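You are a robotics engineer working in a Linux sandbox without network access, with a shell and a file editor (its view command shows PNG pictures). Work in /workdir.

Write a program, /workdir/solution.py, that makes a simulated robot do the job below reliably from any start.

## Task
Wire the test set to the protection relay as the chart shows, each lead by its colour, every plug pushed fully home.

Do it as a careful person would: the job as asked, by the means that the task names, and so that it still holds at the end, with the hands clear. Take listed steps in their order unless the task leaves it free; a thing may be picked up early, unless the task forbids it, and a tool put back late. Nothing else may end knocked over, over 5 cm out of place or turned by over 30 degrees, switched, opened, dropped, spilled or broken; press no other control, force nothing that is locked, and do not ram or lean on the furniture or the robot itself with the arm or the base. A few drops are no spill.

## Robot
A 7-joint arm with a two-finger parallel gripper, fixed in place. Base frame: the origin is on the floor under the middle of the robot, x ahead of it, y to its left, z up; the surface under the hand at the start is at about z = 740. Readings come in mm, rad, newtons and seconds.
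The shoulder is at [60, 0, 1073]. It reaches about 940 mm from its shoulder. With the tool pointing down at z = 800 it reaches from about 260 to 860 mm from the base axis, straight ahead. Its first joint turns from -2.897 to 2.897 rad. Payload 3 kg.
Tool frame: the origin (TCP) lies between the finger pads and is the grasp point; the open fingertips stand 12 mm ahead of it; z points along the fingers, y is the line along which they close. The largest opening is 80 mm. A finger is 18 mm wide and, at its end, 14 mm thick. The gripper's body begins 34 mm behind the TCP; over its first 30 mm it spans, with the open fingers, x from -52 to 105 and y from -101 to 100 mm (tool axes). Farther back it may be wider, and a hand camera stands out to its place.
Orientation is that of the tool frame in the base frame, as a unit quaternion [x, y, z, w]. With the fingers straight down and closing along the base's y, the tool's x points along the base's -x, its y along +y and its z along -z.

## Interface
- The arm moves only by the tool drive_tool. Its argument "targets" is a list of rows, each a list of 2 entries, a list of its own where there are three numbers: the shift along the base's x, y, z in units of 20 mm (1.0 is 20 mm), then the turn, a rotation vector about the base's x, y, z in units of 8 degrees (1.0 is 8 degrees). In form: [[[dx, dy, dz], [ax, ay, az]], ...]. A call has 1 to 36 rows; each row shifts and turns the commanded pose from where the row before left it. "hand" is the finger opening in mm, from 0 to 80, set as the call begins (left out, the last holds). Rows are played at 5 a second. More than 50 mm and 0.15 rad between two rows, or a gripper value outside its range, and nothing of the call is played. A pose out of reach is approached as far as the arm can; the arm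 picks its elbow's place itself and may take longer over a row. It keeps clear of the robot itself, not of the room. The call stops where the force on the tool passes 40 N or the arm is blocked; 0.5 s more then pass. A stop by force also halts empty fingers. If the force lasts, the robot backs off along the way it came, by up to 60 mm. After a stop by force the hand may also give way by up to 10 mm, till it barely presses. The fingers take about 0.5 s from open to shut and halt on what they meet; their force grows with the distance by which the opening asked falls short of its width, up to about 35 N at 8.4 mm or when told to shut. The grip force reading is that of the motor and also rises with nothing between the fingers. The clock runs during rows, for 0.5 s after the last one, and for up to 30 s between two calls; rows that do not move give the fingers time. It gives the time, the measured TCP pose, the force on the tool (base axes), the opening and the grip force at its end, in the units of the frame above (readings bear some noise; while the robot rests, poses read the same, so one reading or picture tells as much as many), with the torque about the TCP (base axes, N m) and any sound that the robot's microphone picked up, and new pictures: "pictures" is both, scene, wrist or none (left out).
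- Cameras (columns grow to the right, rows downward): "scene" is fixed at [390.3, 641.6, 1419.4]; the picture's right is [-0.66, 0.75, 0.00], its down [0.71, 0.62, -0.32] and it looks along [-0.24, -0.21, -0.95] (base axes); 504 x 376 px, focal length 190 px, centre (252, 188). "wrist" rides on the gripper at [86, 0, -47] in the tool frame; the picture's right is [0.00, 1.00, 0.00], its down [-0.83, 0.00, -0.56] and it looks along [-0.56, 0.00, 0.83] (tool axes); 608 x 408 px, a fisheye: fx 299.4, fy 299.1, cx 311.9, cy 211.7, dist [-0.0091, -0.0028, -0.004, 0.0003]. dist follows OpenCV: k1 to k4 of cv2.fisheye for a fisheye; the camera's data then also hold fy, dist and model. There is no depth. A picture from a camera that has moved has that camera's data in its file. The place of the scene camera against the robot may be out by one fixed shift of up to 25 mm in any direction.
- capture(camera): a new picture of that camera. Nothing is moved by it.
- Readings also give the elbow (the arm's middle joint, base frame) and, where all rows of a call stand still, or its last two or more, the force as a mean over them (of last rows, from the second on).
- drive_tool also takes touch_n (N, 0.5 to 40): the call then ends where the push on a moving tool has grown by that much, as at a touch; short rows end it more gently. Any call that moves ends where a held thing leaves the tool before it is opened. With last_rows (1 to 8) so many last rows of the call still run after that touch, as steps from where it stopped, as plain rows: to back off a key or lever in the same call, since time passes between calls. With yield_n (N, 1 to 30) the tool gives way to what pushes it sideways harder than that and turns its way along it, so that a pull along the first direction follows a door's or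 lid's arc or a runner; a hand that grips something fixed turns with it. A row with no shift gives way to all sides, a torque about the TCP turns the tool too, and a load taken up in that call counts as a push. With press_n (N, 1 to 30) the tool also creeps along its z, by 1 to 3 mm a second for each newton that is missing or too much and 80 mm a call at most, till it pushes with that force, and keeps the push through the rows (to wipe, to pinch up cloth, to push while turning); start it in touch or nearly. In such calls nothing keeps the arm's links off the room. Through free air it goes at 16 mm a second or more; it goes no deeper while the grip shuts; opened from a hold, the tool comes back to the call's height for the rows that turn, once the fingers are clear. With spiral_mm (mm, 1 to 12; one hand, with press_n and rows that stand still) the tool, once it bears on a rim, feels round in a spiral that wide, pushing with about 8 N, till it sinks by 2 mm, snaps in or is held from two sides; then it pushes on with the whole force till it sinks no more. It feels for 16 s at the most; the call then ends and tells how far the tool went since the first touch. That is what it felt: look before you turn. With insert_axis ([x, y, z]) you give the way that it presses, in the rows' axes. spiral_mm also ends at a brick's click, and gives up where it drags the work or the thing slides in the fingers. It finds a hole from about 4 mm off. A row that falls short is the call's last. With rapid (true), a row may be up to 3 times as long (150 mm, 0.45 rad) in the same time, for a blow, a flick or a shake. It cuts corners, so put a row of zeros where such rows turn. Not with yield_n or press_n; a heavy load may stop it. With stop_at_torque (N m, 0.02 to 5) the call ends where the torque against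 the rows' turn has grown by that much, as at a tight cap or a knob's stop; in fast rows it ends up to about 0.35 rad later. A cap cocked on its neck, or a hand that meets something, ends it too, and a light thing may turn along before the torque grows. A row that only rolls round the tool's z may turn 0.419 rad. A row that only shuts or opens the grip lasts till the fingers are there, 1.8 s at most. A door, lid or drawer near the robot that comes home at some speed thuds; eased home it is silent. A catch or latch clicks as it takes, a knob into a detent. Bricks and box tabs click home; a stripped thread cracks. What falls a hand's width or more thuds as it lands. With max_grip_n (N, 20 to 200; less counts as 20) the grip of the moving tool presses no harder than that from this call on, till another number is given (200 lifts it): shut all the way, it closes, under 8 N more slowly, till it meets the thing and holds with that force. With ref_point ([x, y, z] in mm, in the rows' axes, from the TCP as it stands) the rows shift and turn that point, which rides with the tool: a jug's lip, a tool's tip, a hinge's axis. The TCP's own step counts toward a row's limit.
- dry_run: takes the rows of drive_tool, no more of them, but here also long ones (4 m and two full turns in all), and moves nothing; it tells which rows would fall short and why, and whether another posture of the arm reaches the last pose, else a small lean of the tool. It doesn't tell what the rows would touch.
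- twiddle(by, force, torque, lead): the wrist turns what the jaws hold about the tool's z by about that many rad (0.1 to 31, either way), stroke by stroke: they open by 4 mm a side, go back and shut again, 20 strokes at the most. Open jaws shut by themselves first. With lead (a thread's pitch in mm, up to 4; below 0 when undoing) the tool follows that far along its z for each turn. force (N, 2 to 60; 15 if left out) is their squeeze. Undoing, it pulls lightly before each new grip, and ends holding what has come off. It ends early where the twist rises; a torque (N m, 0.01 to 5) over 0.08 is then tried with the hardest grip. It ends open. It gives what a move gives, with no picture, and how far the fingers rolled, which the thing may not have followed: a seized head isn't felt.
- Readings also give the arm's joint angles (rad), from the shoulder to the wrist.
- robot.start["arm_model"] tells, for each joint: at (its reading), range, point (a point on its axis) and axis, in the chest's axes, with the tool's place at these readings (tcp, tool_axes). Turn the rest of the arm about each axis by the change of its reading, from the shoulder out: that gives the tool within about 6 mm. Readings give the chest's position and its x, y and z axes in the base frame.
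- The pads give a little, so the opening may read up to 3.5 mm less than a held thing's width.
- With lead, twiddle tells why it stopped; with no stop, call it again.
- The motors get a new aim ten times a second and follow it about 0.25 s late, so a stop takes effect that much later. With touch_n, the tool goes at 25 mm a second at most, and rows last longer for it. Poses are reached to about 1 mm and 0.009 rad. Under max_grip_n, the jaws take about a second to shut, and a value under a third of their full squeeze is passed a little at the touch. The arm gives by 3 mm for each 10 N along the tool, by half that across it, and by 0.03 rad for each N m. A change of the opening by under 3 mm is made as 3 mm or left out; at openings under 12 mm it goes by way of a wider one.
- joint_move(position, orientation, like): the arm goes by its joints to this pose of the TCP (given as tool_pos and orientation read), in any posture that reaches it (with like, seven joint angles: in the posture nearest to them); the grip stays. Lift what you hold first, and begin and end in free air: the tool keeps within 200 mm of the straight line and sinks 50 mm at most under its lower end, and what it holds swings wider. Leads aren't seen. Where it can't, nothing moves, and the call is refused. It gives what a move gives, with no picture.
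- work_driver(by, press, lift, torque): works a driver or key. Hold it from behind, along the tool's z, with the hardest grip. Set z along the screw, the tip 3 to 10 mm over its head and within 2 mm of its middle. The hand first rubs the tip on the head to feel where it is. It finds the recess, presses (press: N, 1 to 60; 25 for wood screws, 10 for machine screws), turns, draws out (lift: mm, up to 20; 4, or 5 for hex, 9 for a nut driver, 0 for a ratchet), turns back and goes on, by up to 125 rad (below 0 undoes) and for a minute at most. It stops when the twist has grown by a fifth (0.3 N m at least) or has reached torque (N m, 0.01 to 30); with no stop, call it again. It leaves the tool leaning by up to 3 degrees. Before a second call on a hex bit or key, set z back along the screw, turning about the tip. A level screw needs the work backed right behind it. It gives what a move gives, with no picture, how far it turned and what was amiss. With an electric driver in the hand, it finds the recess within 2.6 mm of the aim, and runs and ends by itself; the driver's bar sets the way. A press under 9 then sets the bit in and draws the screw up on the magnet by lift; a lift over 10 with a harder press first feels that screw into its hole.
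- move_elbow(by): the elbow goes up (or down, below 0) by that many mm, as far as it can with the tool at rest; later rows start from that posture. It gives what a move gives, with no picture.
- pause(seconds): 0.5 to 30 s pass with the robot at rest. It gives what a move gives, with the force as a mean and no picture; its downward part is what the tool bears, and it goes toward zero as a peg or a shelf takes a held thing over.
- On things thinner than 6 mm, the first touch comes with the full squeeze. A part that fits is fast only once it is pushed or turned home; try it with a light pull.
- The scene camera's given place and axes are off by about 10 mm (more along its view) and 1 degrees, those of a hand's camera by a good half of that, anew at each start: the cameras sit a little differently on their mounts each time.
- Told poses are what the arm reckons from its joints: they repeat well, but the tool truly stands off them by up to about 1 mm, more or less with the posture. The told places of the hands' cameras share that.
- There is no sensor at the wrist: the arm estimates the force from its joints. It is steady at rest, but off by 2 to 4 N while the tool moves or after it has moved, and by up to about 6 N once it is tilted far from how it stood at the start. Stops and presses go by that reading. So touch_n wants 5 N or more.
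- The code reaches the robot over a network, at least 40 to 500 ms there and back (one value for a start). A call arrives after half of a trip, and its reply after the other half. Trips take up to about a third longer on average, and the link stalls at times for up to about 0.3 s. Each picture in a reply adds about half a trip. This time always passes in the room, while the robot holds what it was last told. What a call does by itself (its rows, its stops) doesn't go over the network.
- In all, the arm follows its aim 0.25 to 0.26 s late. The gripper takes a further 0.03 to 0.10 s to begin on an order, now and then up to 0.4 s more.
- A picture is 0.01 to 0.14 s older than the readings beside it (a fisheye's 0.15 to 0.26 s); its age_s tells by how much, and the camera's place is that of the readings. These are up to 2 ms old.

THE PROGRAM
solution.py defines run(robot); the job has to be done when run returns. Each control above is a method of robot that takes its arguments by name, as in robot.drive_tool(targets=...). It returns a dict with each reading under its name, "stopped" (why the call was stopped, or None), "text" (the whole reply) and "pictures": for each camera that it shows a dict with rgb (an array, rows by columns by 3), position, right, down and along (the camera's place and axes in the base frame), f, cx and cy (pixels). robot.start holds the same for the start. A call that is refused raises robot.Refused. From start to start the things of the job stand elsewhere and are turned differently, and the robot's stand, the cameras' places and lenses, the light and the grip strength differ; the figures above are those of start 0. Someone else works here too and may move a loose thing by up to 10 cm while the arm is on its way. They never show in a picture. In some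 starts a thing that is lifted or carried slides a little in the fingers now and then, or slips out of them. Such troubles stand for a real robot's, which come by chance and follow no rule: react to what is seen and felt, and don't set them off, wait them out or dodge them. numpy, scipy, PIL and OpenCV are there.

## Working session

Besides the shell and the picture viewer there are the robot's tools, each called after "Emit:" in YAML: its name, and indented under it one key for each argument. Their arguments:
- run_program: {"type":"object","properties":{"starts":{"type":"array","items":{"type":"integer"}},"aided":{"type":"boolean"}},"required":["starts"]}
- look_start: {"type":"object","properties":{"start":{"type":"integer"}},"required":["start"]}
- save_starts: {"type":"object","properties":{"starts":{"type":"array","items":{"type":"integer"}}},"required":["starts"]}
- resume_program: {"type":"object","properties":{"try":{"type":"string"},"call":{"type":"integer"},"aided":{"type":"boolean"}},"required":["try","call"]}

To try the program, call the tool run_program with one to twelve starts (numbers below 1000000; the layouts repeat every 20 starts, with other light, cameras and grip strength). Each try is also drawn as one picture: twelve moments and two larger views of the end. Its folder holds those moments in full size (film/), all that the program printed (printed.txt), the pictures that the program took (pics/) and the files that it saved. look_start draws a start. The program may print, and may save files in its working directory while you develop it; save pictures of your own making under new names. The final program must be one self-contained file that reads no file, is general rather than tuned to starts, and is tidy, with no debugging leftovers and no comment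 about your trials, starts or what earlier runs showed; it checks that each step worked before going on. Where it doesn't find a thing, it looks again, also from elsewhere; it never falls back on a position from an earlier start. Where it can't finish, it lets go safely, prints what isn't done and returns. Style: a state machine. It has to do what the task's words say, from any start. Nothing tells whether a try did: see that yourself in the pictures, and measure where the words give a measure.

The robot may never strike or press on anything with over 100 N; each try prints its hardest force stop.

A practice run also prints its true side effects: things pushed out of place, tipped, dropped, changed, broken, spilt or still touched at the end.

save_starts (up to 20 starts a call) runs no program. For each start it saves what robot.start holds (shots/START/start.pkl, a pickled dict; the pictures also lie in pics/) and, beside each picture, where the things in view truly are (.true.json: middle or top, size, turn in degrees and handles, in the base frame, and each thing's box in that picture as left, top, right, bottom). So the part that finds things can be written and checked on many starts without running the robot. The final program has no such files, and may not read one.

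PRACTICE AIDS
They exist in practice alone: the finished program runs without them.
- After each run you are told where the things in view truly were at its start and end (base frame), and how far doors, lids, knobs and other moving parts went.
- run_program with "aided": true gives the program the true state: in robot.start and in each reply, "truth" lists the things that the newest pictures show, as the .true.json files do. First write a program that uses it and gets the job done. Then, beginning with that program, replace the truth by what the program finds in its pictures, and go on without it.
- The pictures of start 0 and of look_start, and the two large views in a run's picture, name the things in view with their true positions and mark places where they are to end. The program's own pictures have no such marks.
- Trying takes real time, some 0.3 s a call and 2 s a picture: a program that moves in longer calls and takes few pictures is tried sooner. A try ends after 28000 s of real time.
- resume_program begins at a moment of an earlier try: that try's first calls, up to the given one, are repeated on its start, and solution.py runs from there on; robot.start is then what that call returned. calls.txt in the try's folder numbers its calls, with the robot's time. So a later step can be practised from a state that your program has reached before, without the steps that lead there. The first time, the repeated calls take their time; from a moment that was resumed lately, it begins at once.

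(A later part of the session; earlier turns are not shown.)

```bash
cd /workdir && cat src/h_job.py src/z_dev.py
```

```text
# ---------------------------------------------------------------- the job

TEST_SET, RELAY = 0, 1
CASE_NAMES = ("test set", "relay")
MAX_STATES = 700
CARRY_HEIGHT = 88.0     # of a carried plug over the bench: above the seated ones
PUSH = 29.0             # N


def note(*words):
    pass


class Wiring:
    """The state machine. Each state is a method that does one step, checks it and returns the next state."""

    def __init__(self, robot):
        self.arm = Arm(robot)
        self.mount = np.zeros(6)
        self.bench = BENCH_Z
        self.cases = None
        self.socket_views = []
        self.sockets = {}           # (colour, case) -> socket index
        self.seated = set()         # (colour, case)
        self.faults = [0.0] * len(COLOURS)
        self.patience = 5.0         # faults after which a lead is left until the others are done
        self.failed = []            # places at which a grip came to nothing
        self.doubtful = []          # seated plugs that are to be pressed again
        self.views = []
        self.loose = []
        self.grip = None
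        self.goal = None            # (colour, case) of the plug in work
        self.holding = False
        self.held = None            # the held plug's middle and axis in the tool's frame
        self.problem = None

    def run(self):
        state = self.search
        for _ in range(MAX_STATES):
            note(state.__name__)
            state = state()
            if state is None:
                return
        self.problem = "it took too many steps"
        self.finish()

    # ------------------------------------------------------------ looking

    @property
    def middle(self):
        return between(*self.cases)

    def look(self, camera, yaw, tilt, **options):
        """A picture with the camera at this place, which is well above the cases."""
        axes = hand_axes(yaw, tilt)
        position = camera - axes @ CAMERA_PLACE
        position[:2] *= min(1.0, 800.0 / np.linalg.norm(position[:2]))
        self.rise()
        if self.arm.elbow_astray() and min(position[2], self.arm.position[2]) > self.bench + 185:
            self.arm.swing_to(position, axes)
        return View(self.arm.picture_from((position, axes), **options), self.mount)

    def look_down(self, spot, height):
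        view = self.look(spot * [1, 1, 0] + (self.bench + height) * UP, self.middle.yaw, -15.0, hand=0)
        view.labels = label_pixels(view, self.cases, (self.arm.position, self.arm.axes), self.arm.gap)
        return view

    def rise(self, height=112.0):
        """Take the fingers straight up until they are above the cases."""
        missing = self.bench + height - self.arm.position[2]
        if missing > 5:
            self.arm.move((self.arm.position + missing * UP, None), step=30.0)

    def region(self, centre, ahead, left):
        """A grid of points at the height of a lying plug, round a centre."""
        ahead, left = np.meshgrid(np.arange(*ahead, 2.0), np.arange(*left, 2.0), indexing="ij")
        return Case(centre, self.middle.yaw).at(ahead, left, self.bench + PLUG_HALF - centre[2])

    def clutter(self):
        seated = [self.plug_at_home(end) for end in self.seated]
        return Clutter(self.views, self.loose, seated, self.cases, self.bench, self.failed)

    def plug_at_home(self, end):
        return seated_plug(end[0], self.cases[end[1]], self.sockets[end])

    def open_ends(self, colour):
        return [(colour, which) for which in (TEST_SET, RELAY) if (colour, which) not in self.seated]

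    def seated_end(self, colour):
        return next((self.plug_at_home(end) for end in self.seated if end[0] == colour), None)

    def partner(self, plug):
        """The other plug of the same lead, if it is known."""
        return self.seated_end(plug.colour) or next((p for p in self.loose if p.colour == plug.colour and p is not plug), None)

    def fault(self, colour, what, weight=1.0):
        self.faults[colour] += weight
        print(f"{COLOURS[colour]} lead: {what}")

    # ------------------------------------------------------------ getting to know the bench

    def search(self):
        """Find both instruments, from the start's picture or by looking round."""
        test_set = find_test_set(View(self.arm.reply["pictures"]["wrist"], self.mount))
        start = bearing(self.arm.position)
        for reach, yaw in product((360.0, 460.0), sorted(range(-80, 81, 40), key=lambda y: abs(y - start))):
            if test_set is None:
                test_set = find_test_set(self.look(reach * heading(yaw) + (self.bench + 290) * UP, yaw, 15.0, hand=80))
            if test_set is not None:
                for left in (-140.0, -280.0, 140.0):
                    view = self.look(test_set.at(-220.0, left, 200.0), test_set.yaw, 12.0, hand=80)
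                    test_set = find_test_set(view) or test_set
                    relay = find_relay(view, test_set)
                    if relay is not None:
                        self.cases = [test_set, relay]
                        return self.calibrate
                test_set = None
        self.problem = "the test set and the relay were not found"
        return self.finish

    def calibrate(self):
        """See the sockets with the hand turned in several ways; that gives their places and the camera's."""
        for back in (-140.0, -160.0):
            for which, left, turn, tilt in ((0, -70, 30, 28), (0, 70, -30, 5), (1, 0, 0, 30), (1, 70, -30, 10), (1, -70, 30, 0)):
                case = self.cases[which]
                self.socket_views.append(self.look(case.at(back, left, 105.0 if tilt > 20 else 135.0), case.yaw + turn, tilt))
            mount, cases, error = calibrate(self.socket_views, self.cases, self.mount)
            note(mount.round(2), error)
            if error < 0.8:
                self.mount, self.cases = mount, cases
                self.bench = cases[0].centre[2] - SOCKET_HEIGHT
                return self.read_chart
        self.problem = "the sockets could not be measured"
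        return self.finish

    def read_chart(self):
        """The chart names a relay terminal for each colour; on the test set a lead goes to the ring of its colour."""
        middle, relay = self.middle, self.cases[RELAY]
        numerals = relay_numerals(self.socket_views[2], relay)
        for ahead, left in ((-50, 0), (-90, 0), (-50, -80), (-50, 80), (-130, 0)):
            view = self.look(middle.at(ahead, left, 220.0), middle.yaw, 45.0)
            terminals = match_numerals(chart_numerals(view, middle.yaw), numerals)
            if terminals is not None:
                for colour, terminal in enumerate(terminals):
                    self.sockets[colour, TEST_SET], self.sockets[colour, RELAY] = colour, terminal
                print("chart:", ", ".join(f"{name} to {t + 1}" for name, t in zip(COLOURS, terminals)))
                return self.touch_bench
            numerals = relay_numerals(self.look(relay.at(-150.0 + ahead / 5, left / 4, 105.0), relay.yaw, 30.0), relay)
        self.problem = "the chart could not be read"
        return self.finish

    def touch_bench(self):
        """Feel the bench at a bare spot: that fixes all heights better than the pictures can."""
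        middle = self.middle
        self.views = [self.look_down(middle.at(-190.0, left, 0.0), 270.0) for left in (-130.0, 130.0)]
        spots = self.region(middle.centre, (-220, -90), (-340, 340))
        bare = (steep_labels(self.views, spots - 4 * UP) == BARE).any(0)
        room = cv2.distanceTransform(np.pad(bare, 1).astype(np.uint8), cv2.DIST_L2, 3)[1:-1, 1:-1]
        spot = spots[np.unravel_index(room.argmax(), room.shape)] * [1, 1, 0] + (self.bench + fingertip_drop(TILT)) * UP
        axes = hand_axes(middle.yaw, TILT)
        self.arm.move((spot + 100 * UP, axes), (spot + 12 * UP, axes))
        self.arm.move((spot - 6 * UP, axes), step=2.0, touch_n=6)
        felt = self.arm.position[2] - fingertip_drop(TILT)
        note(f"bench seen {self.bench:.1f} felt {felt:.1f}", self.arm.reply["contact_force"])
        if self.arm.reply["stopped"] and abs(felt - self.bench) < 4:
            self.bench = felt
            self.mount, self.cases, _ = calibrate(self.socket_views, self.cases, self.mount, felt)
        self.rise()
        return self.survey

    # ------------------------------------------------------------ choosing the next plug

    def survey(self):
        """Look over the bench and choose the next plug, and whether it goes to its socket or out of the way."""
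        wanted = [c for c in range(len(COLOURS)) if self.open_ends(c) and self.faults[c] < self.patience]
        if not wanted:
            return self.inspect
        middle = self.middle
        region = self.region(middle.centre, (-420, 150), (-520, 520))
        first = [(-160, 260), (-195, 0), (-240, -240)][::1 if middle.local(self.arm.position)[1] > 0 else -1]
        aside = 25.0 * heading(137.0 * sum(self.faults))
        self.views = []
        for places in (first, [(-130, -130), (-300, 130)], [(-70, 380), (-110, 130), (-320, -130), (-100, -360)]):
            self.views += [self.look_down(middle.at(ahead, left, 0.0) + aside * (places is not first), 270.0)
                           for ahead, left in places]
            self.loose = [plug for c in wanted for plug in find_plugs(self.views, c, region, len(self.open_ends(c)))]
            if len(self.loose) == sum(len(self.open_ends(c)) for c in wanted):
                break
        self.loose += self.hidden_plugs(wanted)
        choices = self.choices()
        if not choices:
            for colour in wanted:
                self.fault(colour, "no place was found at which it can be taken", 3.0)
            return self.survey
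        _, self.grip, self.goal = min(choices, key=lambda choice: choice[0])
        return self.look_closely

    def hidden_plugs(self, colours):
        """A plug that cannot be seen is taken to lie where its cord is lost from sight."""
        hidden = []
        for colour in colours:
            known = [plug for plug in self.loose + [self.seated_end(colour)] if plug and plug.colour == colour]
            if len(known) == 1:
                cord = trace_cord(self.views, known[0], self.bench, CORD_LENGTH)
                way = bearing(cord[-1] - cord[max(len(cord) - 6, 0)])
                hidden.append(Plug(colour, cord[-1] + (CORD_LENGTH + 35 - CORD_STEP * len(cord)) * heading(way), way))
        return hidden

    def choices(self):
        """(cost, grip, end) for each thing that may be done next; end is None where a plug is only to be moved.

        A lead that is begun is finished first. No plug is seated over a loose one, which is moved away before.
        """
        clutter, middle, choices = self.clutter(), self.middle, []
        best = {id(plug): next(iter(clutter.grips(plug, self.partner(plug))), None) for plug in self.loose}
        waiting = self.covered_leads()
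        for plug in self.loose:
            grip, partner, ends = best[id(plug)], self.partner(plug), self.open_ends(plug.colour)
            note(COLOURS[plug.colour], middle.local(plug.centre).round().tolist(), round(wrap(plug.yaw - middle.yaw)),
                 f"match {plug.match:.2f}", grip and f"cost {grip.cost:.1f}", plug.colour in waiting)
            for end in ends if grip else ():
                home = self.plug_at_home(end)
                under = [best[id(other)] for other in self.loose if other is not plug and best[id(other)]
                         and hangs_over(home, other.at(10.0 if other is partner else -10.0))]
                cost = grip.cost + 2 * self.faults[plug.colour] + MOVE_COST * len(under)
                if len(ends) == 2:
                    other_home = self.plug_at_home((plug.colour, 1 - end[1]))
                    cost += 25 + 15 * (plug.colour in waiting) + 0.012 * abs(middle.local(plug.centre)[1])
                    cost += MOVE_COST * sum(other.colour != plug.colour and hangs_over(other_home, other.at(-10.0))
                                            for other in self.loose)
                    if partner is not None:
                        crossed = (plug.centre - partner.centre) @ (home.centre - other_home.centre) < 0
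                        cost += 2 * crossed + 0.04 * max(np.linalg.norm(home.centre - partner.centre) - 320, 0)
                choices.append((cost, under[0], None) if under and grip.direct else (cost, grip, end))
        return choices

    def covered_leads(self):
        """The loose leads that would drag another loose one along, as that lies over them nearer to their plugs."""
        first = np.full((len(COLOURS), len(COLOURS)), np.inf)
        for plug in self.loose:
            if plug.match > 0:
                cord = trace_cord(self.views, plug, self.bench, 220.0)
                for upper, along in covers(self.views, plug.colour, cord).items():
                    first[plug.colour, upper] = min(first[plug.colour, upper], along)
        return {lower for lower, upper in np.argwhere(first < first.T).tolist() if self.open_ends(upper)}

    def look_closely(self):
        """From straight above: measure the chosen plug and what lies round it."""
        seen, spot = self.grip.plug, self.grip.point
        view = self.look_down(spot, 190.0)
        self.views.append(view)
        plug, measured = seen, seen.match > 0 and np.linalg.norm(seen.centre - spot) < 90
        if measured:
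            plug = settle_plug(self.views, seen, most=4)
            measured = outline_match([view], plug) > 0.55
            if not measured and not self.grip.on_cord:
                self.fault(seen.colour, "its plug is not where it was seen")
                self.failed.append(spot)
                return self.survey
            self.loose = [plug if other is seen else other for other in self.loose]
        grips = [grip for grip in self.clutter().grips(plug, self.partner(plug))
                 if (measured or grip.on_cord) and np.linalg.norm(grip.point - spot) < 120]
        if not grips:
            self.fault(seen.colour, "there is no room for the hand at its plug")
            self.failed.append(spot)
            return self.survey
        self.grip = grips[0]
        g = self.grip
        note(COLOURS[plug.colour], self.goal, self.middle.local(plug.centre).round(1), f"yaw {wrap(plug.yaw - self.middle.yaw):.0f} pitch {plug.pitch:.0f} match {plug.match:.2f}",
             f"along {g.along} skew {wrap(g.yaw - plug.yaw):.0f} tilt {g.tilt} gap {g.gap:.0f} cost {g.cost:.1f} pull {g.pull_back:.0f}")
        return self.grasp

    # ------------------------------------------------------------ handling a plug

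    def come_down(self, position, axes, gap):
        """Lower the open fingers gently to a pose. Gives how far above it they stopped."""
        if self.arm.move((position * [1, 1, 0] + (self.bench + 112) * UP, axes), hand=gap):
            self.arm.move((position * [1, 1, 0] + (self.bench + 72) * UP, axes), step=20.0)
        if not self.arm.reply["stopped"]:
            self.arm.move((position, axes), step=5.0, touch_n=8)
        return float(np.linalg.norm(self.arm.position - position))

    def grasp(self):
        """Come down round the plug or its cord, shut, and check the width of what is held."""
        arm, grip, plug = self.arm, self.grip, self.grip.plug
        short = self.come_down(grip.position, grip.axes, grip.gap)
        note("short", round(short, 1), "gap", arm.gap, arm.reply["contact_force"])
        if short > 5.5:
            self.fault(plug.colour, "the hand met something on its way down")
            self.failed.append(grip.point)
            self.rise()
            return self.survey
        arm.set_gap(0)
        note("shut", arm.gap)
        if not grip.widths[0] < arm.gap < grip.widths[1]:
            self.fault(plug.colour, f"the fingers shut to {arm.gap:.0f} mm, not on the lead alone")
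            self.failed.append(grip.point)
            return self.let_go
        self.holding = True
        if not (grip.direct and self.goal):
            return self.put_down
        lying = abs(plug.centre[2] - self.bench - PLUG_HALF) < 1.8 and abs(plug.pitch) < 3
        pinch = grip.point * [1, 1, 0] + (self.bench + PLUG_HALF) * UP if lying else grip.point
        way = frame(grip.yaw, 0.0 if lying else plug.pitch)[:, 0]
        self.held = ((pinch - grip.along * way - arm.position) @ arm.axes * [1, 0, 1], way @ arm.axes)
        return self.carry

    def pose_for(self, centre, yaw):
        """The tool's pose that brings the held plug's middle to this place, the plug level if the hand can lean so."""
        middle, way = self.held
        axes = hand_axes(yaw, np.clip(np.degrees(np.arctan2(way[2], -way[0])), 9.0, 24.0))
        return centre - axes @ middle, axes

    def lift(self, height):
        """Draw the held plug out from under cords. Gives the poses that then take it up and away from the cases."""
        arm, grip, middle = self.arm, self.grip, self.middle
        if grip.pull_back:
            raised = arm.position + 6 * UP
            arm.move((raised, None), (raised - grip.pull_back * heading(grip.plug.yaw), None), step=6.0, touch_n=10)
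            grip.pull_back = 0.0
        position = arm.position * [1, 1, 0] + (self.bench + height) * UP
        too_near = middle.local(position)[0] + 85
        return [(position, None)] + [(position - too_near * middle.axes[:, 0], None)] * bool(too_near > 0)

    def carry(self):
        """Bring the plug over the seated ones and down in front of its socket."""
        arm, home = self.arm, self.plug_at_home(self.goal)
        above = self.pose_for(home.at(-45.0) + (CARRY_HEIGHT - SOCKET_HEIGHT) * UP, home.yaw)
        arrived = (arm.move(*self.lift(above[0][2] - self.bench), above, step=20.0)
                   and arm.move(self.pose_for(home.at(-27.0), home.yaw), step=10.0))
        note("gap", arm.gap, arm.reply["contact_force"])
        if arm.gap < self.grip.widths[0]:
            self.fault(home.colour, "the plug slipped in the fingers")
            return self.put_down if arm.gap > 1.2 else self.let_go
        if not arrived:
            self.fault(home.colour, "the plug could not be brought to its socket")
            return self.put_down
        return self.insert

    def insert(self):
        """Feel the plug into its socket and push it until it snaps home."""
        arm, home = self.arm, self.plug_at_home(self.goal)
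        goal, axes = self.pose_for(home.centre, home.yaw)
        way = heading(home.yaw)
        arm.move((goal, axes), step=4.0, touch_n=6)
        first = (arm.position - goal) @ home.axes
        snapped = arm.heard("snap")
        if (arm.position - goal) @ way < -14:
            snapped = arm.push(way, PUSH, spiral_mm=6) or snapped
        for _ in range(2):
            if not snapped and (arm.position - goal) @ way > -16:
                snapped = arm.push(way, PUSH)
        depth = (arm.position - goal) @ way
        note("touch", first.round(1), "end", ((arm.position - goal) @ home.axes).round(1), "snap", snapped, "gap", arm.gap, arm.reply["contact_force"])
        if snapped and depth > -8:
            self.seated.add(self.goal)
            return self.let_go
        self.fault(home.colour, "the plug did not go home")
        arm.move((arm.position - max(depth + 34, 10) * way, None), step=5.0)
        return self.put_down

    def put_down(self):
        """Lay the held plug on a free spot, or drag it there by its cord."""
        arm, grip = self.arm, self.grip
        target, yaw = self.clutter().resting_place(grip, arm.position, self.seated_end(grip.plug.colour))
        note("to", self.middle.local(target).round(), round(yaw - self.middle.yaw))
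        axes = hand_axes(yaw, grip.tilt)
        lowest = self.bench + 1.5 + fingertip_drop(grip.tilt)
        position = target + axes[:, 2] * (lowest - target[2]) / axes[2, 2]
        if grip.on_cord:
            arm.move((arm.position + 20 * UP, None), (position + 20 * UP, axes), step=10.0, touch_n=9)
        else:
            height = CARRY_HEIGHT if arm.position[2] > self.bench + 40 else 55.0
            arm.move(*self.lift(height), (position * [1, 1, 0] + (self.bench + height) * UP, axes),
                     (position + 25 * UP, axes), step=15.0)
        note("left", (arm.position - position).round(), arm.gap, arm.reply["contact_force"])
        arm.move((arm.position * [1, 1, 0] + lowest * UP, None), step=5.0, touch_n=6)
        self.faults[grip.plug.colour] += 0.5
        return self.let_go

    def let_go(self):
        self.arm.set_gap(max(self.arm.gap + 9.5, 14.0))
        self.holding = False
        self.rise()
        return self.survey

    # ------------------------------------------------------------ the end

    def inspect(self):
        """Look along both rows from above, and note the plugs that are not plainly home."""
        self.doubtful = []
        for which, case in enumerate(self.cases):
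            views = [self.look_down(case.at(-50.0, left, 0.0), 200.0) for left in (55.0, -55.0)]
            for end in sorted(end for end in self.seated if end[1] == which):
                home = self.plug_at_home(end)
                fit = fit_plug(views, home, np.array([[*home.axes[:, 0], 0, 0], [*home.axes[:, 1], 0, 0]]), [0.05, 0.5])
                out = (home.centre - fit.centre) @ home.axes[:, 0]
                note(end, round(out, 1), round(fit.match, 2))
                if out > 1.5 or fit.match < 0.7:
                    self.doubtful.append((end, float(np.clip(out, 0.0, 6.0))))
        return self.press

    def press(self):
        """Take hold of a doubtful plug in its socket and push it home; if it is not there, it is loose again."""
        if not self.doubtful:
            return self.review
        arm = self.arm
        end, out = self.doubtful.pop()
        home = self.plug_at_home(end)
        position = home.at(-12.0 - out / 2) + (fingertip_drop(TILT) - PLUG_HALF + 0.8) * UP
        short = self.come_down(position, hand_axes(home.yaw, TILT), 21.0)
        if short < 6:
            arm.set_gap(0)
            if arm.gap > 9:
                note("pressed", end, arm.push(heading(home.yaw), PUSH), ((arm.position - position) @ home.axes).round(1))
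            else:
                self.fault(end[0], "its plug has come out again")
                self.seated.remove(end)
        self.let_go()
        return self.press

    def review(self):
        """Go back to the leads that are not done, unless they have failed too often."""
        self.patience = 12.0
        if any(self.open_ends(c) and self.faults[c] < self.patience for c in range(len(COLOURS))):
            self.failed = []
            return self.survey
        return self.finish

    def finish(self):
        """Leave the hand empty and clear of the work, and say what is not done."""
        if self.holding:
            self.put_down()
            self.let_go()
        self.rise(200.0)
        missing = [f"{name} lead at the {CASE_NAMES[which]}" for colour, name in enumerate(COLOURS)
                   for which in (TEST_SET, RELAY) if (colour, which) not in self.seated]
        if missing:
            print("Not done:", "; ".join(missing) + (f" ({self.problem})" if self.problem else ""))
        else:
            print("All six leads are wired as the chart shows, every plug home.")
        return None


def run(robot):
    Wiring(robot).run()

import pickle as _pk, time as _tm, builtins as _bi, os as _os
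_LOG=open('notes.txt','w'); _J=[]; _N=[0]; _T0=_tm.time()
def note(*w):
    _LOG.write(f"[{_N[0]} {_J[0].arm.reply.get('t',0):.0f}s] "+' '.join(str(x) for x in w)+'\n'); _LOG.flush()
def print(*w):
    note('!!',*w); _bi.print(*w)
class _Rob:
    def __init__(s,r): s._r=r
    def __getattr__(s,k):
        f=getattr(s._r,k)
        if k in('start','Refused'): return f
        def g(**kw):
            r=f(**kw); _N[0]+=1
            if r.get('pictures'):
                j=_J[0]; _os.makedirs('rec',exist_ok=True)
                _pk.dump(dict(r=r,mount=j.mount,cases=j.cases and [(c.centre,c.yaw) for c in j.cases],bench=j.bench,held=j.held,goal=j.goal,seated=set(j.seated),state=_J[1]),open(f'rec/{_N[0]:04d}.pkl','wb'))
            if r.get('stopped') and 'touch_n' not in kw and 'press_n' not in kw: note('STOP',r['stopped'],r['contact_force'])
            for l in r['text'].split('\n'):
                if l.startswith('heard') and 'snap' not in l or 'out of reach' in l: note('TXT',l)
            return r
        return g
_n0=note
def note(*w):
    if len(w)==1 and hasattr(Wiring,str(w[0])): _J[1]=w[0]
    _n0(*w)
def run(robot):
    j=Wiring(_Rob(robot)); _J[:]=[j,'']; j.run()
    _bi.print('wall',round(_tm.time()-_T0))
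```

Emit:
run_program:
  starts: [1,0,2,4]

```text
start 1: the program ran to its end; ended at 825 s after 297 calls; force stops 0; side effects: none; picture: runs/012_start1/film.png
truly, at the start (base frame, mm): red test lead middle [469.0, -156.0, 743.0]; red plug middle [608.0, -176.0, 746.0], turned -106.0 degrees; red plug middle [601.0, -221.0, 746.0], turned -106.0 degrees; yellow test lead middle [543.0, 172.0, 743.0]; yellow plug middle [679.0, 218.0, 746.0], turned -80.0 degrees; yellow plug middle [687.0, 173.0, 746.0], turned -80.0 degrees; blue test lead middle [354.0, -234.0, 742.0]; blue plug middle [503.0, -242.0, 746.0], turned -97.0 degrees; blue plug middle [483.0, -269.0, 746.0], turned -93.0 degrees; black test lead middle [418.0, -25.0, 743.0]; black plug middle [556.0, 12.0, 746.0], turned -84.0 degrees; black plug middle [561.0, -32.0, 746.0], turned -84.0 degrees; green test lead middle [436.0, -349.0, 743.0]; green plug middle [577.0, -379.0, 746.0], turned -107.0 degrees; green plug middle [559.0, -419.0, 746.0], turned -119.0 degrees; white test lead middle [450.0, -89.0, 745.0]
truly, at the end (base frame, mm): red test lead middle [536.0, -48.0, 765.0]; red plug middle [656.0, 104.0, 785.0], turned -92.0 degrees; red plug middle [648.0, -185.0, 785.0], turned -90.0 degrees; yellow test lead middle [575.0, -97.0, 778.0]; yellow plug middle [655.0, 66.0, 785.0], turned -92.0 degrees; yellow plug middle [648.0, -261.0, 785.0], turned -90.0 degrees; blue test lead middle [373.0, -222.0, 743.0]; blue plug middle [511.0, -222.0, 746.0], turned -96.0 degrees; blue plug middle [518.0, -235.0, 746.0], turned -92.0 degrees; black test lead middle [525.0, -104.0, 762.0]; black plug middle [653.0, -10.0, 785.0], turned -92.0 degrees; black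 plug middle [648.0, -223.0, 785.0], turned -90.0 degrees; green test lead middle [553.0, -211.0, 775.0]; green plug middle [648.0, -375.0, 785.0], turned -90.0 degrees; green plug middle [652.0, -48.0, 785.0], turned -91.0 degrees; white test lead middle [521.0, -192.0, 760.0]
chart: red to 1, yellow to 3, blue to 5, black to 2, green to 6, white to 4
black lead: the plug slipped in the fingers
blue lead: no place was found at which it can be taken
blue lead: no place was found at which it can be taken
blue lead: no place was found at which it can be taken
blue lead: the hand met something on its way down
blue lead: the hand met something on its way down
blue lead: no place was found at which it can be taken
Not done: blue lead at the test set; blue lead at the relay
wall 1360

start 0: the program ran to its end; ended at 691 s after 265 calls; force stops 0; side effects: none; picture: runs/012_start0/film.png
truly, at the start (base frame, mm): red test lead middle [370.0, 311.0, 743.0]; red plug middle [491.0, 388.0, 746.0], turned -66.0 degrees; red plug middle [509.0, 347.0, 746.0], turned -66.0 degrees; yellow test lead middle [183.0, 701.0, 742.0]; yellow plug middle [308.0, 773.0, 746.0], turned -69.0 degrees; yellow plug middle [324.0, 731.0, 746.0], turned -69.0 degrees; blue test lead middle [476.0, 198.0, 743.0]; blue plug middle [561.0, 314.0, 746.0], turned -45.0 degrees; blue plug middle [592.0, 282.0, 746.0], turned -45.0 degrees; black test lead middle [281.0, 416.0, 743.0]; black plug middle [335.0, 555.0, 746.0], turned -31.0 degrees; black plug middle [371.0, 520.0, 746.0], turned -24.0 degrees; green test lead middle [560.0, 73.0, 743.0]; green plug middle [587.0, 214.0, 746.0], turned -20.0 degrees; green plug middle [629.0, 199.0, 746.0], turned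 -20.0 degrees; white test lead middle [328.0, 382.0, 743.0]
truly, at the end (base frame, mm): red test lead middle [396.0, 435.0, 762.0]; red plug middle [346.0, 629.0, 785.0], turned -43.0 degrees; red plug middle [553.0, 433.0, 785.0], turned -45.0 degrees; yellow test lead middle [436.0, 435.0, 776.0]; yellow plug middle [374.0, 603.0, 785.0], turned -43.0 degrees; yellow plug middle [607.0, 379.0, 785.0], turned -45.0 degrees; blue test lead middle [464.0, 383.0, 767.0]; blue plug middle [401.0, 577.0, 785.0], turned -43.0 degrees; blue plug middle [661.0, 326.0, 785.0], turned -45.0 degrees; black test lead middle [351.0, 374.0, 745.0]; black plug middle [290.0, 475.0, 746.0], turned 10.0 degrees; black plug middle [268.0, 499.0, 747.0], turned 18.0 degrees; green test lead middle [498.0, 334.0, 765.0]; green plug middle [457.0, 525.0, 785.0], turned -43.0 degrees; green plug middle [688.0, 299.0, 785.0], turned -45.0 degrees; white test lead middle [462.0, 360.0, 759.0]
chart: red to 1, yellow to 3, blue to 5, black to 2, green to 6, white to 4
black lead: its plug is not where it was seen
black lead: its plug is not where it was seen
black lead: its plug is not where it was seen
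black lead: no place was found at which it can be taken
black lead: its plug is not where it was seen
black lead: its plug is not where it was seen
black lead: no place was found at which it can be taken
Not done: black lead at the test set; black lead at the relay
wall 1215

start 2: the program ran to its end; ended at 725 s after 293 calls; force stops 0; side effects: none; picture: runs/012_start2/film.png
truly, at the start (base frame, mm): red test lead middle [109.0, -413.0, 743.0]; red plug middle [230.0, -491.0, 746.0], turned -132.0 degrees; red plug middle [199.0, -525.0, 746.0], turned -132.0 degrees; yellow test lead middle [423.0, -151.0, 743.0]; yellow plug middle [473.0, -286.0, 746.0], turned -169.0 degrees; yellow plug middle [429.0, -295.0, 746.0], turned -169.0 degrees; blue test lead middle [36.0, -501.0, 743.0]; blue plug middle [165.0, -575.0, 746.0], turned -126.0 degrees; blue plug middle [136.0, -592.0, 746.0], turned -122.0 degrees; black test lead middle [272.0, -245.0, 743.0]; black plug middle [369.0, -350.0, 746.0], turned -146.0 degrees; black plug middle [332.0, -375.0, 746.0], turned -146.0 degrees; green test lead middle [4.0, -531.0, 743.0]; green plug middle [111.0, -644.0, 746.0], turned -140.0 degrees; green plug middle [58.0, -649.0, 746.0], turned -136.0 degrees; white test lead middle [200.0, -310.0, 743.0]
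truly, at the end (base frame, mm): red test lead middle [294.0, -407.0, 771.0]; red plug middle [286.0, -557.0, 785.0], turned -137.0 degrees; red plug middle [476.0, -344.0, 785.0], turned -134.0 degrees; yellow test lead middle [279.0, -431.0, 768.0]; yellow plug middle [234.0, -613.0, 785.0], turned -133.0 degrees; yellow plug middle [450.0, -371.0, 785.0], turned -135.0 degrees; blue test lead middle [232.0, -471.0, 767.0]; blue plug middle [423.0, -398.0, 785.0], turned -135.0 degrees; blue plug middle [182.0, -668.0, 785.0], turned -133.0 degrees; black test lead middle [247.0, -407.0, 758.0]; black plug middle [396.0, -425.0, 785.0], turned -135.0 degrees; black plug middle [260.0, -585.0, 785.0], turned -133.0 degrees; green test lead middle [189.0, -497.0, 765.0]; green plug middle [369.0, -452.0, 785.0], turned -135.0 degrees; green plug middle [156.0, -696.0, 785.0], turned -133.0 degrees; white test lead middle [182.0, -477.0, 758.0]
chart: red to 1, yellow to 3, blue to 5, black to 2, green to 6, white to 4
red lead: the fingers shut to 16 mm, not on the lead alone
red lead: the fingers shut to 15 mm, not on the lead alone
All six leads are wired as the chart shows, every plug home.
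wall 1626

start 4: the program ran to its end; ended at 774 s after 283 calls; force stops 0; side effects: none; picture: runs/012_start4/film.png
truly, at the start (base frame, mm): red test lead middle [414.0, 318.0, 743.0]; red plug middle [552.0, 362.0, 746.0], turned -78.0 degrees; red plug middle [555.0, 325.0, 746.0], turned -77.0 degrees; yellow test lead middle [200.0, 488.0, 743.0]; blue test lead middle [484.0, 170.0, 743.0]; blue plug middle [594.0, 261.0, 746.0], turned -59.0 degrees; blue plug middle [617.0, 223.0, 746.0], turned -59.0 degrees; black test lead middle [300.0, 413.0, 743.0]; black plug middle [371.0, 538.0, 746.0], turned -38.0 degrees; black plug middle [406.0, 510.0, 746.0], turned -38.0 degrees; green test lead middle [547.0, 54.0, 743.0]; green plug middle [634.0, 169.0, 746.0], turned -46.0 degrees; green plug middle [665.0, 137.0, 746.0], turned -46.0 degrees; white test lead middle [387.0, 352.0, 745.0]; white plug middle [454.0, 471.0, 746.0], turned -41.0 degrees; white plug middle [499.0, 450.0, 746.0], turned -43.0 degrees
truly, at the end (base frame, mm): red test lead middle [424.0, 432.0, 763.0]; red plug middle [595.0, 400.0, 785.0], turned -48.0 degrees; red plug middle [397.0, 601.0, 785.0], turned -45.0 degrees; yellow test lead middle [482.0, 409.0, 766.0]; yellow plug middle [424.0, 574.0, 785.0], turned -45.0 degrees; yellow plug middle [646.0, 344.0, 785.0], turned -48.0 degrees; blue test lead middle [497.0, 360.0, 763.0]; blue plug middle [450.0, 547.0, 785.0], turned -45.0 degrees; blue plug middle [697.0, 287.0, 785.0], turned -48.0 degrees; black test lead middle [455.0, 355.0, 763.0]; black plug middle [477.0, 520.0, 785.0], turned -45.0 degrees; black plug middle [620.0, 372.0, 785.0], turned -48.0 degrees;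 green test lead middle [533.0, 302.0, 762.0]; green plug middle [504.0, 493.0, 785.0], turned -45.0 degrees; green plug middle [722.0, 259.0, 785.0], turned -48.0 degrees; white test lead middle [504.0, 303.0, 762.0]
chart: red to 1, yellow to 3, blue to 5, black to 2, green to 6, white to 4
white lead: the plug slipped in the fingers
white lead: the fingers shut to 0 mm, not on the lead alone
All six leads are wired as the chart shows, every plug home.
wall 1451
```

```bash
cd /workdir && cat runs/012_start1/notes.txt
```

```text
[0 0s] search
[1 2s] calibrate
[6 16s] [-4.85  2.42  4.17 -0.33  0.43  0.16] 0.12590684120587606
[6 16s] read_chart
[7 18s] !! chart: red to 1, yellow to 3, blue to 5, black to 2, green to 6, white to 4
[7 18s] touch_bench
[11 29s] bench seen 739.0 felt 740.3 [0.8, -2.9, 1.4]
[12 31s] survey
[15 38s] red [-61.0, -86.0, -40.0] -15 match 0.94 cost 0.3 False
[15 38s] red [-54.0, -41.0, -40.0] -15 match 0.93 cost 0.3 False
[15 38s] yellow [9.0, 353.0, -40.0] 10 match 0.85 cost 2.3 False
[15 38s] yellow [16.0, 308.0, -39.0] 10 match 0.85 cost 10.6 False
[15 38s] blue [-158.0, -109.0, -39.0] -6 match 0.95 cost 9.2 False
[15 38s] blue [-178.0, -137.0, -39.0] -2 match 0.93 cost 3.3 False
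[15 38s] black [-104.0, 102.0, -39.0] 7 match 0.83 cost 0.2 True
[15 38s] black [-110.0, 146.0, -39.0] 7 match 0.83 cost 0.2 True
[15 38s] green [-100.0, -285.0, -40.0] -28 match 0.93 cost 0.4 False
[15 38s] green [-83.0, -245.0, -40.0] -16 match 0.91 cost 0.3 False
[15 38s] white [-87.0, 7.0, -39.0] -7 match 0.89 cost 0.2 True
[15 38s] white [-62.0, 47.0, -39.0] -2 match 0.89 cost 0.1 True
[15 38s] look_closely
[16 46s] red (0, 0) [-54.4 -41.  -39.9] yaw -15 pitch -0 match 0.91 along -10.0 skew 0 tilt 12.0 gap 20 cost 0.3 pull 0
[16 46s] grasp
[19 52s] short 1.2 gap 20.1 [0.6, -0.8, 3.2]
[20 54s] shut 11.6
[20 54s] carry
[22 60s] gap 11.4 [0.4, -1.8, 0.3]
[22 60s] insert
[24 66s] touch [-17.8   0.4  -1. ] end [2.  0.4 0.1] snap True gap 11.4 [-2.1, -1.7, -0.1]
[24 66s] let_go
[26 68s] survey
[29 75s] red [-62.0, -83.0, -39.0] -43 match 0.93 cost 1.1 False
[29 75s] yellow [9.0, 353.0, -40.0] 10 match 0.86 cost 2.3 False
[29 75s] yellow [15.0, 308.0, -39.0] 10 match 0.86 cost 11.4 False
[29 75s] blue [-158.0, -109.0, -39.0] -6 match 0.95 cost 9.2 False
[29 75s] blue [-177.0, -136.0, -39.0] -2 match 0.94 cost 3.3 False
[29 75s] black [-110.0, 146.0, -39.0] 7 match 0.85 cost 0.2 True
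[29 75s] black [-104.0, 102.0, -39.0] 7 match 0.85 cost 0.2 True
[29 75s] green [-100.0, -285.0, -40.0] -28 match 0.93 cost 0.4 False
[29 75s] green [-82.0, -245.0, -40.0] -16 match 0.91 cost 0.3 False
[29 75s] white [-73.0, 6.0, -38.0] -22 match 0.91 cost 0.3 True
[29 75s] white [-62.0, 47.0, -39.0] -2 match 0.89 cost 0.1 True
[29 75s] look_closely
[30 83s] red (0, 1) [-61.8 -83.6 -39.1] yaw -43 pitch 0 match 0.90 along -10.0 skew 8 tilt 12.0 gap 23 cost 1.1 pull 0
[30 83s] grasp
[33 90s] short 1.2 gap 23.0 [0.7, -2.7, 0.3]
[34 91s] shut 11.6
[34 91s] carry
[36 96s] gap 11.4 [0.6, -1.1, 1.6]
[36 96s] insert
[38 101s] touch [-3.6  0.1 -0.6] end [ 1.4  0.2 -0.4] snap True gap 11.4 [-28.4, 2.7, 7.6]
[38 101s] let_go
[40 104s] survey
[43 112s] yellow [16.0, 308.0, -39.0] 10 match 0.86 cost 11.5 False
[43 112s] yellow [9.0, 353.0, -40.0] 10 match 0.85 cost 2.3 False
[43 112s] blue [-178.0, -136.0, -39.0] -2 match 0.94 cost 3.3 False
[43 112s] blue [-158.0, -109.0, -39.0] -6 match 0.93 cost 9.4 False
[43 112s] black [-104.0, 101.0, -39.0] 7 match 0.85 cost 0.2 True
[43 112s] black [-110.0, 146.0, -39.0] 7 match 0.83 cost 0.2 True
[43 112s] green [-83.0, -245.0, -40.0] -16 match 0.92 cost 0.3 False
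[43 112s] green [-100.0, -285.0, -40.0] -28 match 0.92 cost 0.4 False
[43 112s] white [-68.0, 6.0, -37.0] -17 match 0.90 cost 0.3 False
[43 112s] white [-62.0, 47.0, -38.0] -4 match 0.90 cost 0.5 False
[43 112s] look_closely
[44 119s] white (5, 1) [-67.5   5.6 -37.1] yaw -18 pitch -6 match 0.91 along -10.0 skew 0 tilt 12.0 gap 20 cost 0.3 pull 0
[44 119s] grasp
[47 126s] short 0.7 gap 20.1 [-0.3, -2.3, 1.2]
[48 127s] shut 11.6
[48 127s] carry
[50 132s] gap 11.6 [0.5, -3.7, 0.5]
[50 132s] insert
[52 136s] touch [-10.7   0.7   0.2] end [0.9 0.5 0.4] snap True gap 11.6 [-27.7, 3.1, 6.5]
[52 136s] let_go
[54 140s] survey
[57 147s] yellow [9.0, 353.0, -40.0] 10 match 0.89 cost 2.3 False
[57 147s] yellow [17.0, 308.0, -39.0] 10 match 0.87 cost 11.4 False
[57 147s] blue [-158.0, -109.0, -39.0] -6 match 0.93 cost 10.0 True
[57 147s] blue [-177.0, -137.0, -41.0] -3 match 0.67 cost 13.4 True
[57 147s] black [-104.0, 101.0, -39.0] 7 match 0.85 cost 0.2 False
[57 147s] black [-109.0, 146.0, -39.0] 7 match 0.83 cost 0.2 False
[57 147s] green [-100.0, -285.0, -40.0] -28 match 0.93 cost 0.4 False
[57 147s] green [-83.0, -245.0, -40.0] -16 match 0.92 cost 0.5 False
[57 147s] white [-54.0, 47.0, -39.0] 31 match 0.90 cost 3.8 False
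[57 147s] look_closely
[58 154s] white (5, 0) [-54.2  46.9 -38.6] yaw 31 pitch 0 match 0.90 along -13.0 skew -25 tilt 20.0 gap 30 cost 4.0 pull 0
[58 154s] grasp
[61 161s] short 0.8 gap 29.9 [0.4, -1.8, 1.8]
[62 162s] shut 11.4
[62 162s] carry
[64 166s] gap 11.4 [0.0, -2.0, 1.6]
[64 166s] insert
[66 171s] touch [-4.7  0.7 -0.1] end [ 0.8  0.3 -0.3] snap True gap 11.4 [-28.1, -2.3, 7.2]
[66 171s] let_go
[68 174s] survey
[77 202s] yellow [10.0, 353.0, -40.0] 11 match 0.86 cost 2.3 False
[77 202s] yellow [18.0, 309.0, -39.0] 11 match 0.86 cost 10.4 False
[77 202s] blue [-178.0, -137.0, -39.0] -2 match 0.94 cost 2.8 False
[77 202s] black [-104.0, 101.0, -40.0] 7 match 0.86 cost 0.2 False
[77 202s] black [-109.0, 146.0, -39.0] 7 match 0.83 cost 0.2 False
[77 202s] green [-99.0, -285.0, -41.0] -28 match 0.93 cost 0.4 False
[77 202s] green [-82.0, -245.0, -39.0] -16 match 0.92 cost 0.3 False
[77 202s] blue [-156.0, -110.0, -40.0] -8 match 0.00 cost 10.4 False
[77 202s] look_closely
[78 211s] black (3, 1) [-103.8  101.3  -39.8] yaw 7 pitch 0 match 0.88 along -10.0 skew 0 tilt 12.0 gap 20 cost 0.2 pull 0
[78 211s] grasp
[81 217s] short 1.1 gap 20.1 [1.7, -0.7, 1.8]
[82 219s] shut 11.4
[82 219s] carry
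[83 219s] STOP stopped in row 8: the held thing left the tool; the commanded pose is now the measured one [-0.8, 0.3, 0.9]
[83 219s] TXT heard: thud
[83 221s] gap 0.0 [-0.8, 0.3, 0.9]
[83 221s] !! black lead: the plug slipped in the fingers
[83 221s] let_go
[85 223s] survey
[94 250s] yellow [10.0, 353.0, -41.0] 11 match 0.87 cost 2.3 False
[94 250s] yellow [18.0, 309.0, -41.0] 11 match 0.86 cost 10.4 False
[94 250s] blue [-178.0, -136.0, -40.0] -2 match 0.94 cost 4.5 False
[94 250s] black [-110.0, 146.0, -39.0] 7 match 0.85 cost 0.2 False
[94 250s] black [-88.0, 83.0, -39.0] 1 match 0.84 cost 0.5 False
[94 250s] green [-82.0, -245.0, -39.0] -16 match 0.93 cost 0.4 False
[94 250s] green [-100.0, -285.0, -39.0] -28 match 0.93 cost 0.4 False
[94 250s] blue [-160.0, -110.0, -40.0] -8 match 0.00 cost 10.4 False
[94 250s] look_closely
[95 259s] black (3, 1) [-88.2  82.6 -39.1] yaw 1 pitch 0 match 0.86 along -10.0 skew 0 tilt 12.0 gap 20 cost 0.5 pull 0
[95 259s] grasp
[98 265s] short 1.3 gap 20.1 [0.6, -2.1, 1.3]
[99 266s] shut 11.6
[99 266s] carry
[101 272s] gap 11.6 [-0.5, -1.7, 1.7]
[101 272s] insert
[103 276s] touch [-9.8  0.9  0. ] end [ 0.7  0.5 -0.1] snap True gap 11.6 [-30.5, 2.2, 8.7]
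[103 276s] let_go
[105 279s] survey
[114 307s] yellow [9.0, 353.0, -39.0] 10 match 0.88 cost 2.3 False
[114 307s] yellow [18.0, 309.0, -40.0] 11 match 0.85 cost 10.4 False
[114 307s] blue [-178.0, -136.0, -39.0] -2 match 0.94 cost 5.3 False
[114 307s] black [-86.0, 162.0, -40.0] 31 match 0.86 cost 1.1 False
[114 307s] green [-82.0, -245.0, -39.0] -16 match 0.94 cost 0.5 False
[114 307s] green [-100.0, -285.0, -39.0] -28 match 0.94 cost 0.4 False
[114 307s] blue [-160.0, -112.0, -38.0] -11 match 0.00 cost 10.4 False
[114 307s] look_closely
[115 315s] black (3, 0) [-85.7 162.5 -39.8] yaw 31 pitch 0 match 0.86 along -10.0 skew 0 tilt 12.0 gap 20 cost 1.4 pull 0
[115 315s] grasp
[118 322s] short 0.5 gap 20.1 [1.3, -1.6, 1.9]
[119 324s] shut 11.4
[119 324s] carry
[121 328s] gap 11.4 [0.0, -1.6, 0.9]
[121 328s] insert
[123 336s] touch [-19.3  -0.1  -0.1] end [ 1.1  0.4 -0.2] snap True gap 11.4 [-2.4, 0.5, -1.3]
[123 336s] let_go
[125 338s] survey
[134 363s] yellow [9.0, 353.0, -40.0] 10 match 0.88 cost 2.3 False
[134 363s] yellow [18.0, 309.0, -40.0] 11 match 0.86 cost 10.4 False
[134 363s] blue [-178.0, -136.0, -39.0] -2 match 0.94 cost 2.7 False
[134 363s] green [-82.0, -245.0, -40.0] -16 match 0.94 cost 0.5 False
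[134 363s] green [-99.0, -285.0, -41.0] -29 match 0.93 cost 0.4 False
[134 363s] blue [-157.0, -110.0, -40.0] -8 match 0.00 cost 10.4 False
[134 363s] look_closely
[135 370s] green (4, 1) [ -81.8 -245.   -39.8] yaw -16 pitch 0 match 0.92 along -7.0 skew 0 tilt 12.0 gap 20 cost 0.5 pull 0
[135 370s] grasp
[138 376s] short 1.1 gap 20.1 [1.9, -2.5, 0.2]
[139 377s] shut 11.4
[139 377s] carry
[141 381s] gap 11.4 [0.1, -2.1, 1.2]
[141 381s] insert
[143 386s] touch [-4.   0.2 -0.4] end [ 1.7  0.3 -0.4] snap True gap 11.6 [-29.2, 8.8, 7.7]
[143 386s] let_go
[145 389s] survey
[154 416s] yellow [9.0, 353.0, -39.0] 10 match 0.88 cost 2.3 False
[154 416s] yellow [17.0, 309.0, -39.0] 11 match 0.86 cost 10.4 False
[154 416s] blue [-178.0, -136.0, -39.0] -2 match 0.94 cost 6.0 False
[154 416s] green [-83.0, -301.0, -40.0] -17 match 0.93 cost 0.6 False
[154 416s] blue [-160.0, -111.0, -38.0] -9 match 0.00 cost 10.4 False
[154 416s] look_closely
[155 422s] green (4, 0) [ -82.7 -300.8  -40.2] yaw -17 pitch 0 match 0.93 along -7.0 skew 0 tilt 12.0 gap 20 cost 0.6 pull 0
[155 422s] grasp
[158 429s] short 0.9 gap 20.1 [1.2, -1.3, 0.8]
[159 430s] shut 11.6
[159 430s] carry
[161 438s] gap 11.6 [2.4, -2.0, 1.1]
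[161 438s] insert
[163 442s] touch [-9.7  0.5  0. ] end [ 1.1  0.1 -0.2] snap True gap 11.6 [-29.9, -2.5, 7.8]
[163 442s] let_go
[165 445s] survey
[174 471s] yellow [9.0, 353.0, -39.0] 11 match 0.88 cost 2.3 False
[174 471s] yellow [18.0, 309.0, -40.0] 10 match 0.87 cost 10.4 False
[174 471s] look_closely
[175 478s] yellow (1, 0) [ 10.  353.1 -39.7] yaw 10 pitch -0 match 0.86 along -10.0 skew -25 tilt 12.0 gap 31 cost 2.3 pull 0
[175 478s] grasp
[178 484s] short 1.6 gap 30.9 [0.4, -2.1, 1.4]
[179 486s] shut 11.6
[179 486s] carry
[181 492s] gap 11.6 [0.6, -1.0, 1.2]
[181 492s] insert
[183 496s] touch [-12.1   0.2  -0.3] end [-1.   0.1  0. ] snap True gap 11.4 [-29.5, 0.0, 7.6]
[183 496s] let_go
[185 499s] survey
[194 524s] yellow [-18.0, 310.0, -43.0] 24 match 0.85 cost 10.5 False
[194 524s] look_closely
[195 530s] yellow (1, 1) [-17.9 309.8 -42.8] yaw 24 pitch 1 match 0.85 along -106.5 skew 4 tilt 16.0 gap 13 cost 10.5 pull 0
[195 530s] grasp
[198 537s] short 1.1 gap 12.9 [0.6, -0.3, 3.7]
[199 538s] shut 2.6
[199 538s] put_down
[199 538s] to [-204.  288.  -43.] 8
[200 543s] left [-0.  0. 19.] 2.6 [1.7, -3.6, -3.1]
[201 545s] let_go
[203 547s] survey
[213 575s] yellow [-87.0, 323.0, -40.0] 50 match 0.86 cost 2.9 False
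[213 575s] look_closely
[214 581s] yellow (1, 1) [-85.9 323.4 -41.3] yaw 50 pitch -2 match 0.84 along -10.0 skew 25 tilt 12.0 gap 31 cost 2.9 pull 0
[214 581s] grasp
[217 589s] short 1.2 gap 30.9 [1.6, -1.4, 2.2]
[218 590s] shut 11.6
[218 590s] carry
[220 598s] gap 11.6 [1.4, -1.4, 0.6]
[220 598s] insert
[222 607s] touch [-21.7  -0.2   0.2] end [-2.5  0.5 -2.1] snap True gap 11.4 [-2.6, -1.1, 1.3]
[222 607s] let_go
[224 609s] survey
[233 636s] !! blue lead: no place was found at which it can be taken
[233 636s] survey
[242 663s] !! blue lead: no place was found at which it can be taken
[242 663s] survey
[242 663s] inspect
[244 670s] (0, 0) -0.5 0.92
[244 670s] (1, 0) -0.9 0.89
[244 670s] (3, 0) -0.4 0.83
[244 670s] (4, 0) -0.8 0.91
[244 670s] (5, 0) -0.5 0.9
[246 674s] (0, 1) -0.8 0.93
[246 674s] (1, 1) -1.1 0.87
[246 674s] (3, 1) -0.4 0.83
[246 674s] (4, 1) -1.4 0.93
[246 674s] (5, 1) -1.2 0.89
[246 674s] press
[246 674s] review
[246 674s] survey
[255 702s] !! blue lead: no place was found at which it can be taken
[255 702s] survey
[264 730s] blue [-147.0, -93.0, -37.0] 164 match 0.64 cost 12.6 False
[264 730s] blue [288.0, -360.0, -39.0] -32 match 0.00 None False
[264 730s] look_closely
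[265 735s] blue (2, 1) [-148.   -93.4  -36.3] yaw 164 pitch 5 match 0.63 along -26.0 skew 180 tilt 12.0 gap 17 cost 13.2 pull 20
[265 735s] grasp
[268 743s] short 11.1 gap 17.0 [2.2, -1.3, 2.2]
[268 743s] !! blue lead: the hand met something on its way down
[269 744s] survey
[278 771s] blue [-151.0, -90.0, -39.0] -6 match 0.68 cost 10.0 False
[278 771s] blue [-147.0, -101.0, -40.0] 1 match 0.00 cost 10.1 False
[278 771s] look_closely
[279 776s] blue (2, 0) [-153.2  -90.8  -39.9] yaw 171 pitch 21 match 0.59 along -136.5 skew -174 tilt 16.0 gap 13 cost 11.3 pull 0
[279 776s] grasp
[282 784s] short 5.7 gap 12.9 [1.6, -1.4, 4.4]
[282 784s] !! blue lead: the hand met something on its way down
[283 785s] survey
[292 812s] !! blue lead: no place was found at which it can be taken
[292 812s] survey
[292 812s] inspect
[294 819s] (0, 0) -0.3 0.92
[294 819s] (1, 0) -0.5 0.88
[294 819s] (3, 0) -0.1 0.81
[294 819s] (4, 0) -0.5 0.92
[294 819s] (5, 0) -0.2 0.91
[296 823s] (0, 1) -0.4 0.92
[296 823s] (1, 1) -0.9 0.87
[296 823s] (3, 1) -0.6 0.84
[296 823s] (4, 1) -1.4 0.93
[296 823s] (5, 1) -0.7 0.89
[296 823s] press
[296 823s] review
[296 823s] finish
[297 825s] !! Not done: blue lead at the test set; blue lead at the relay
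```

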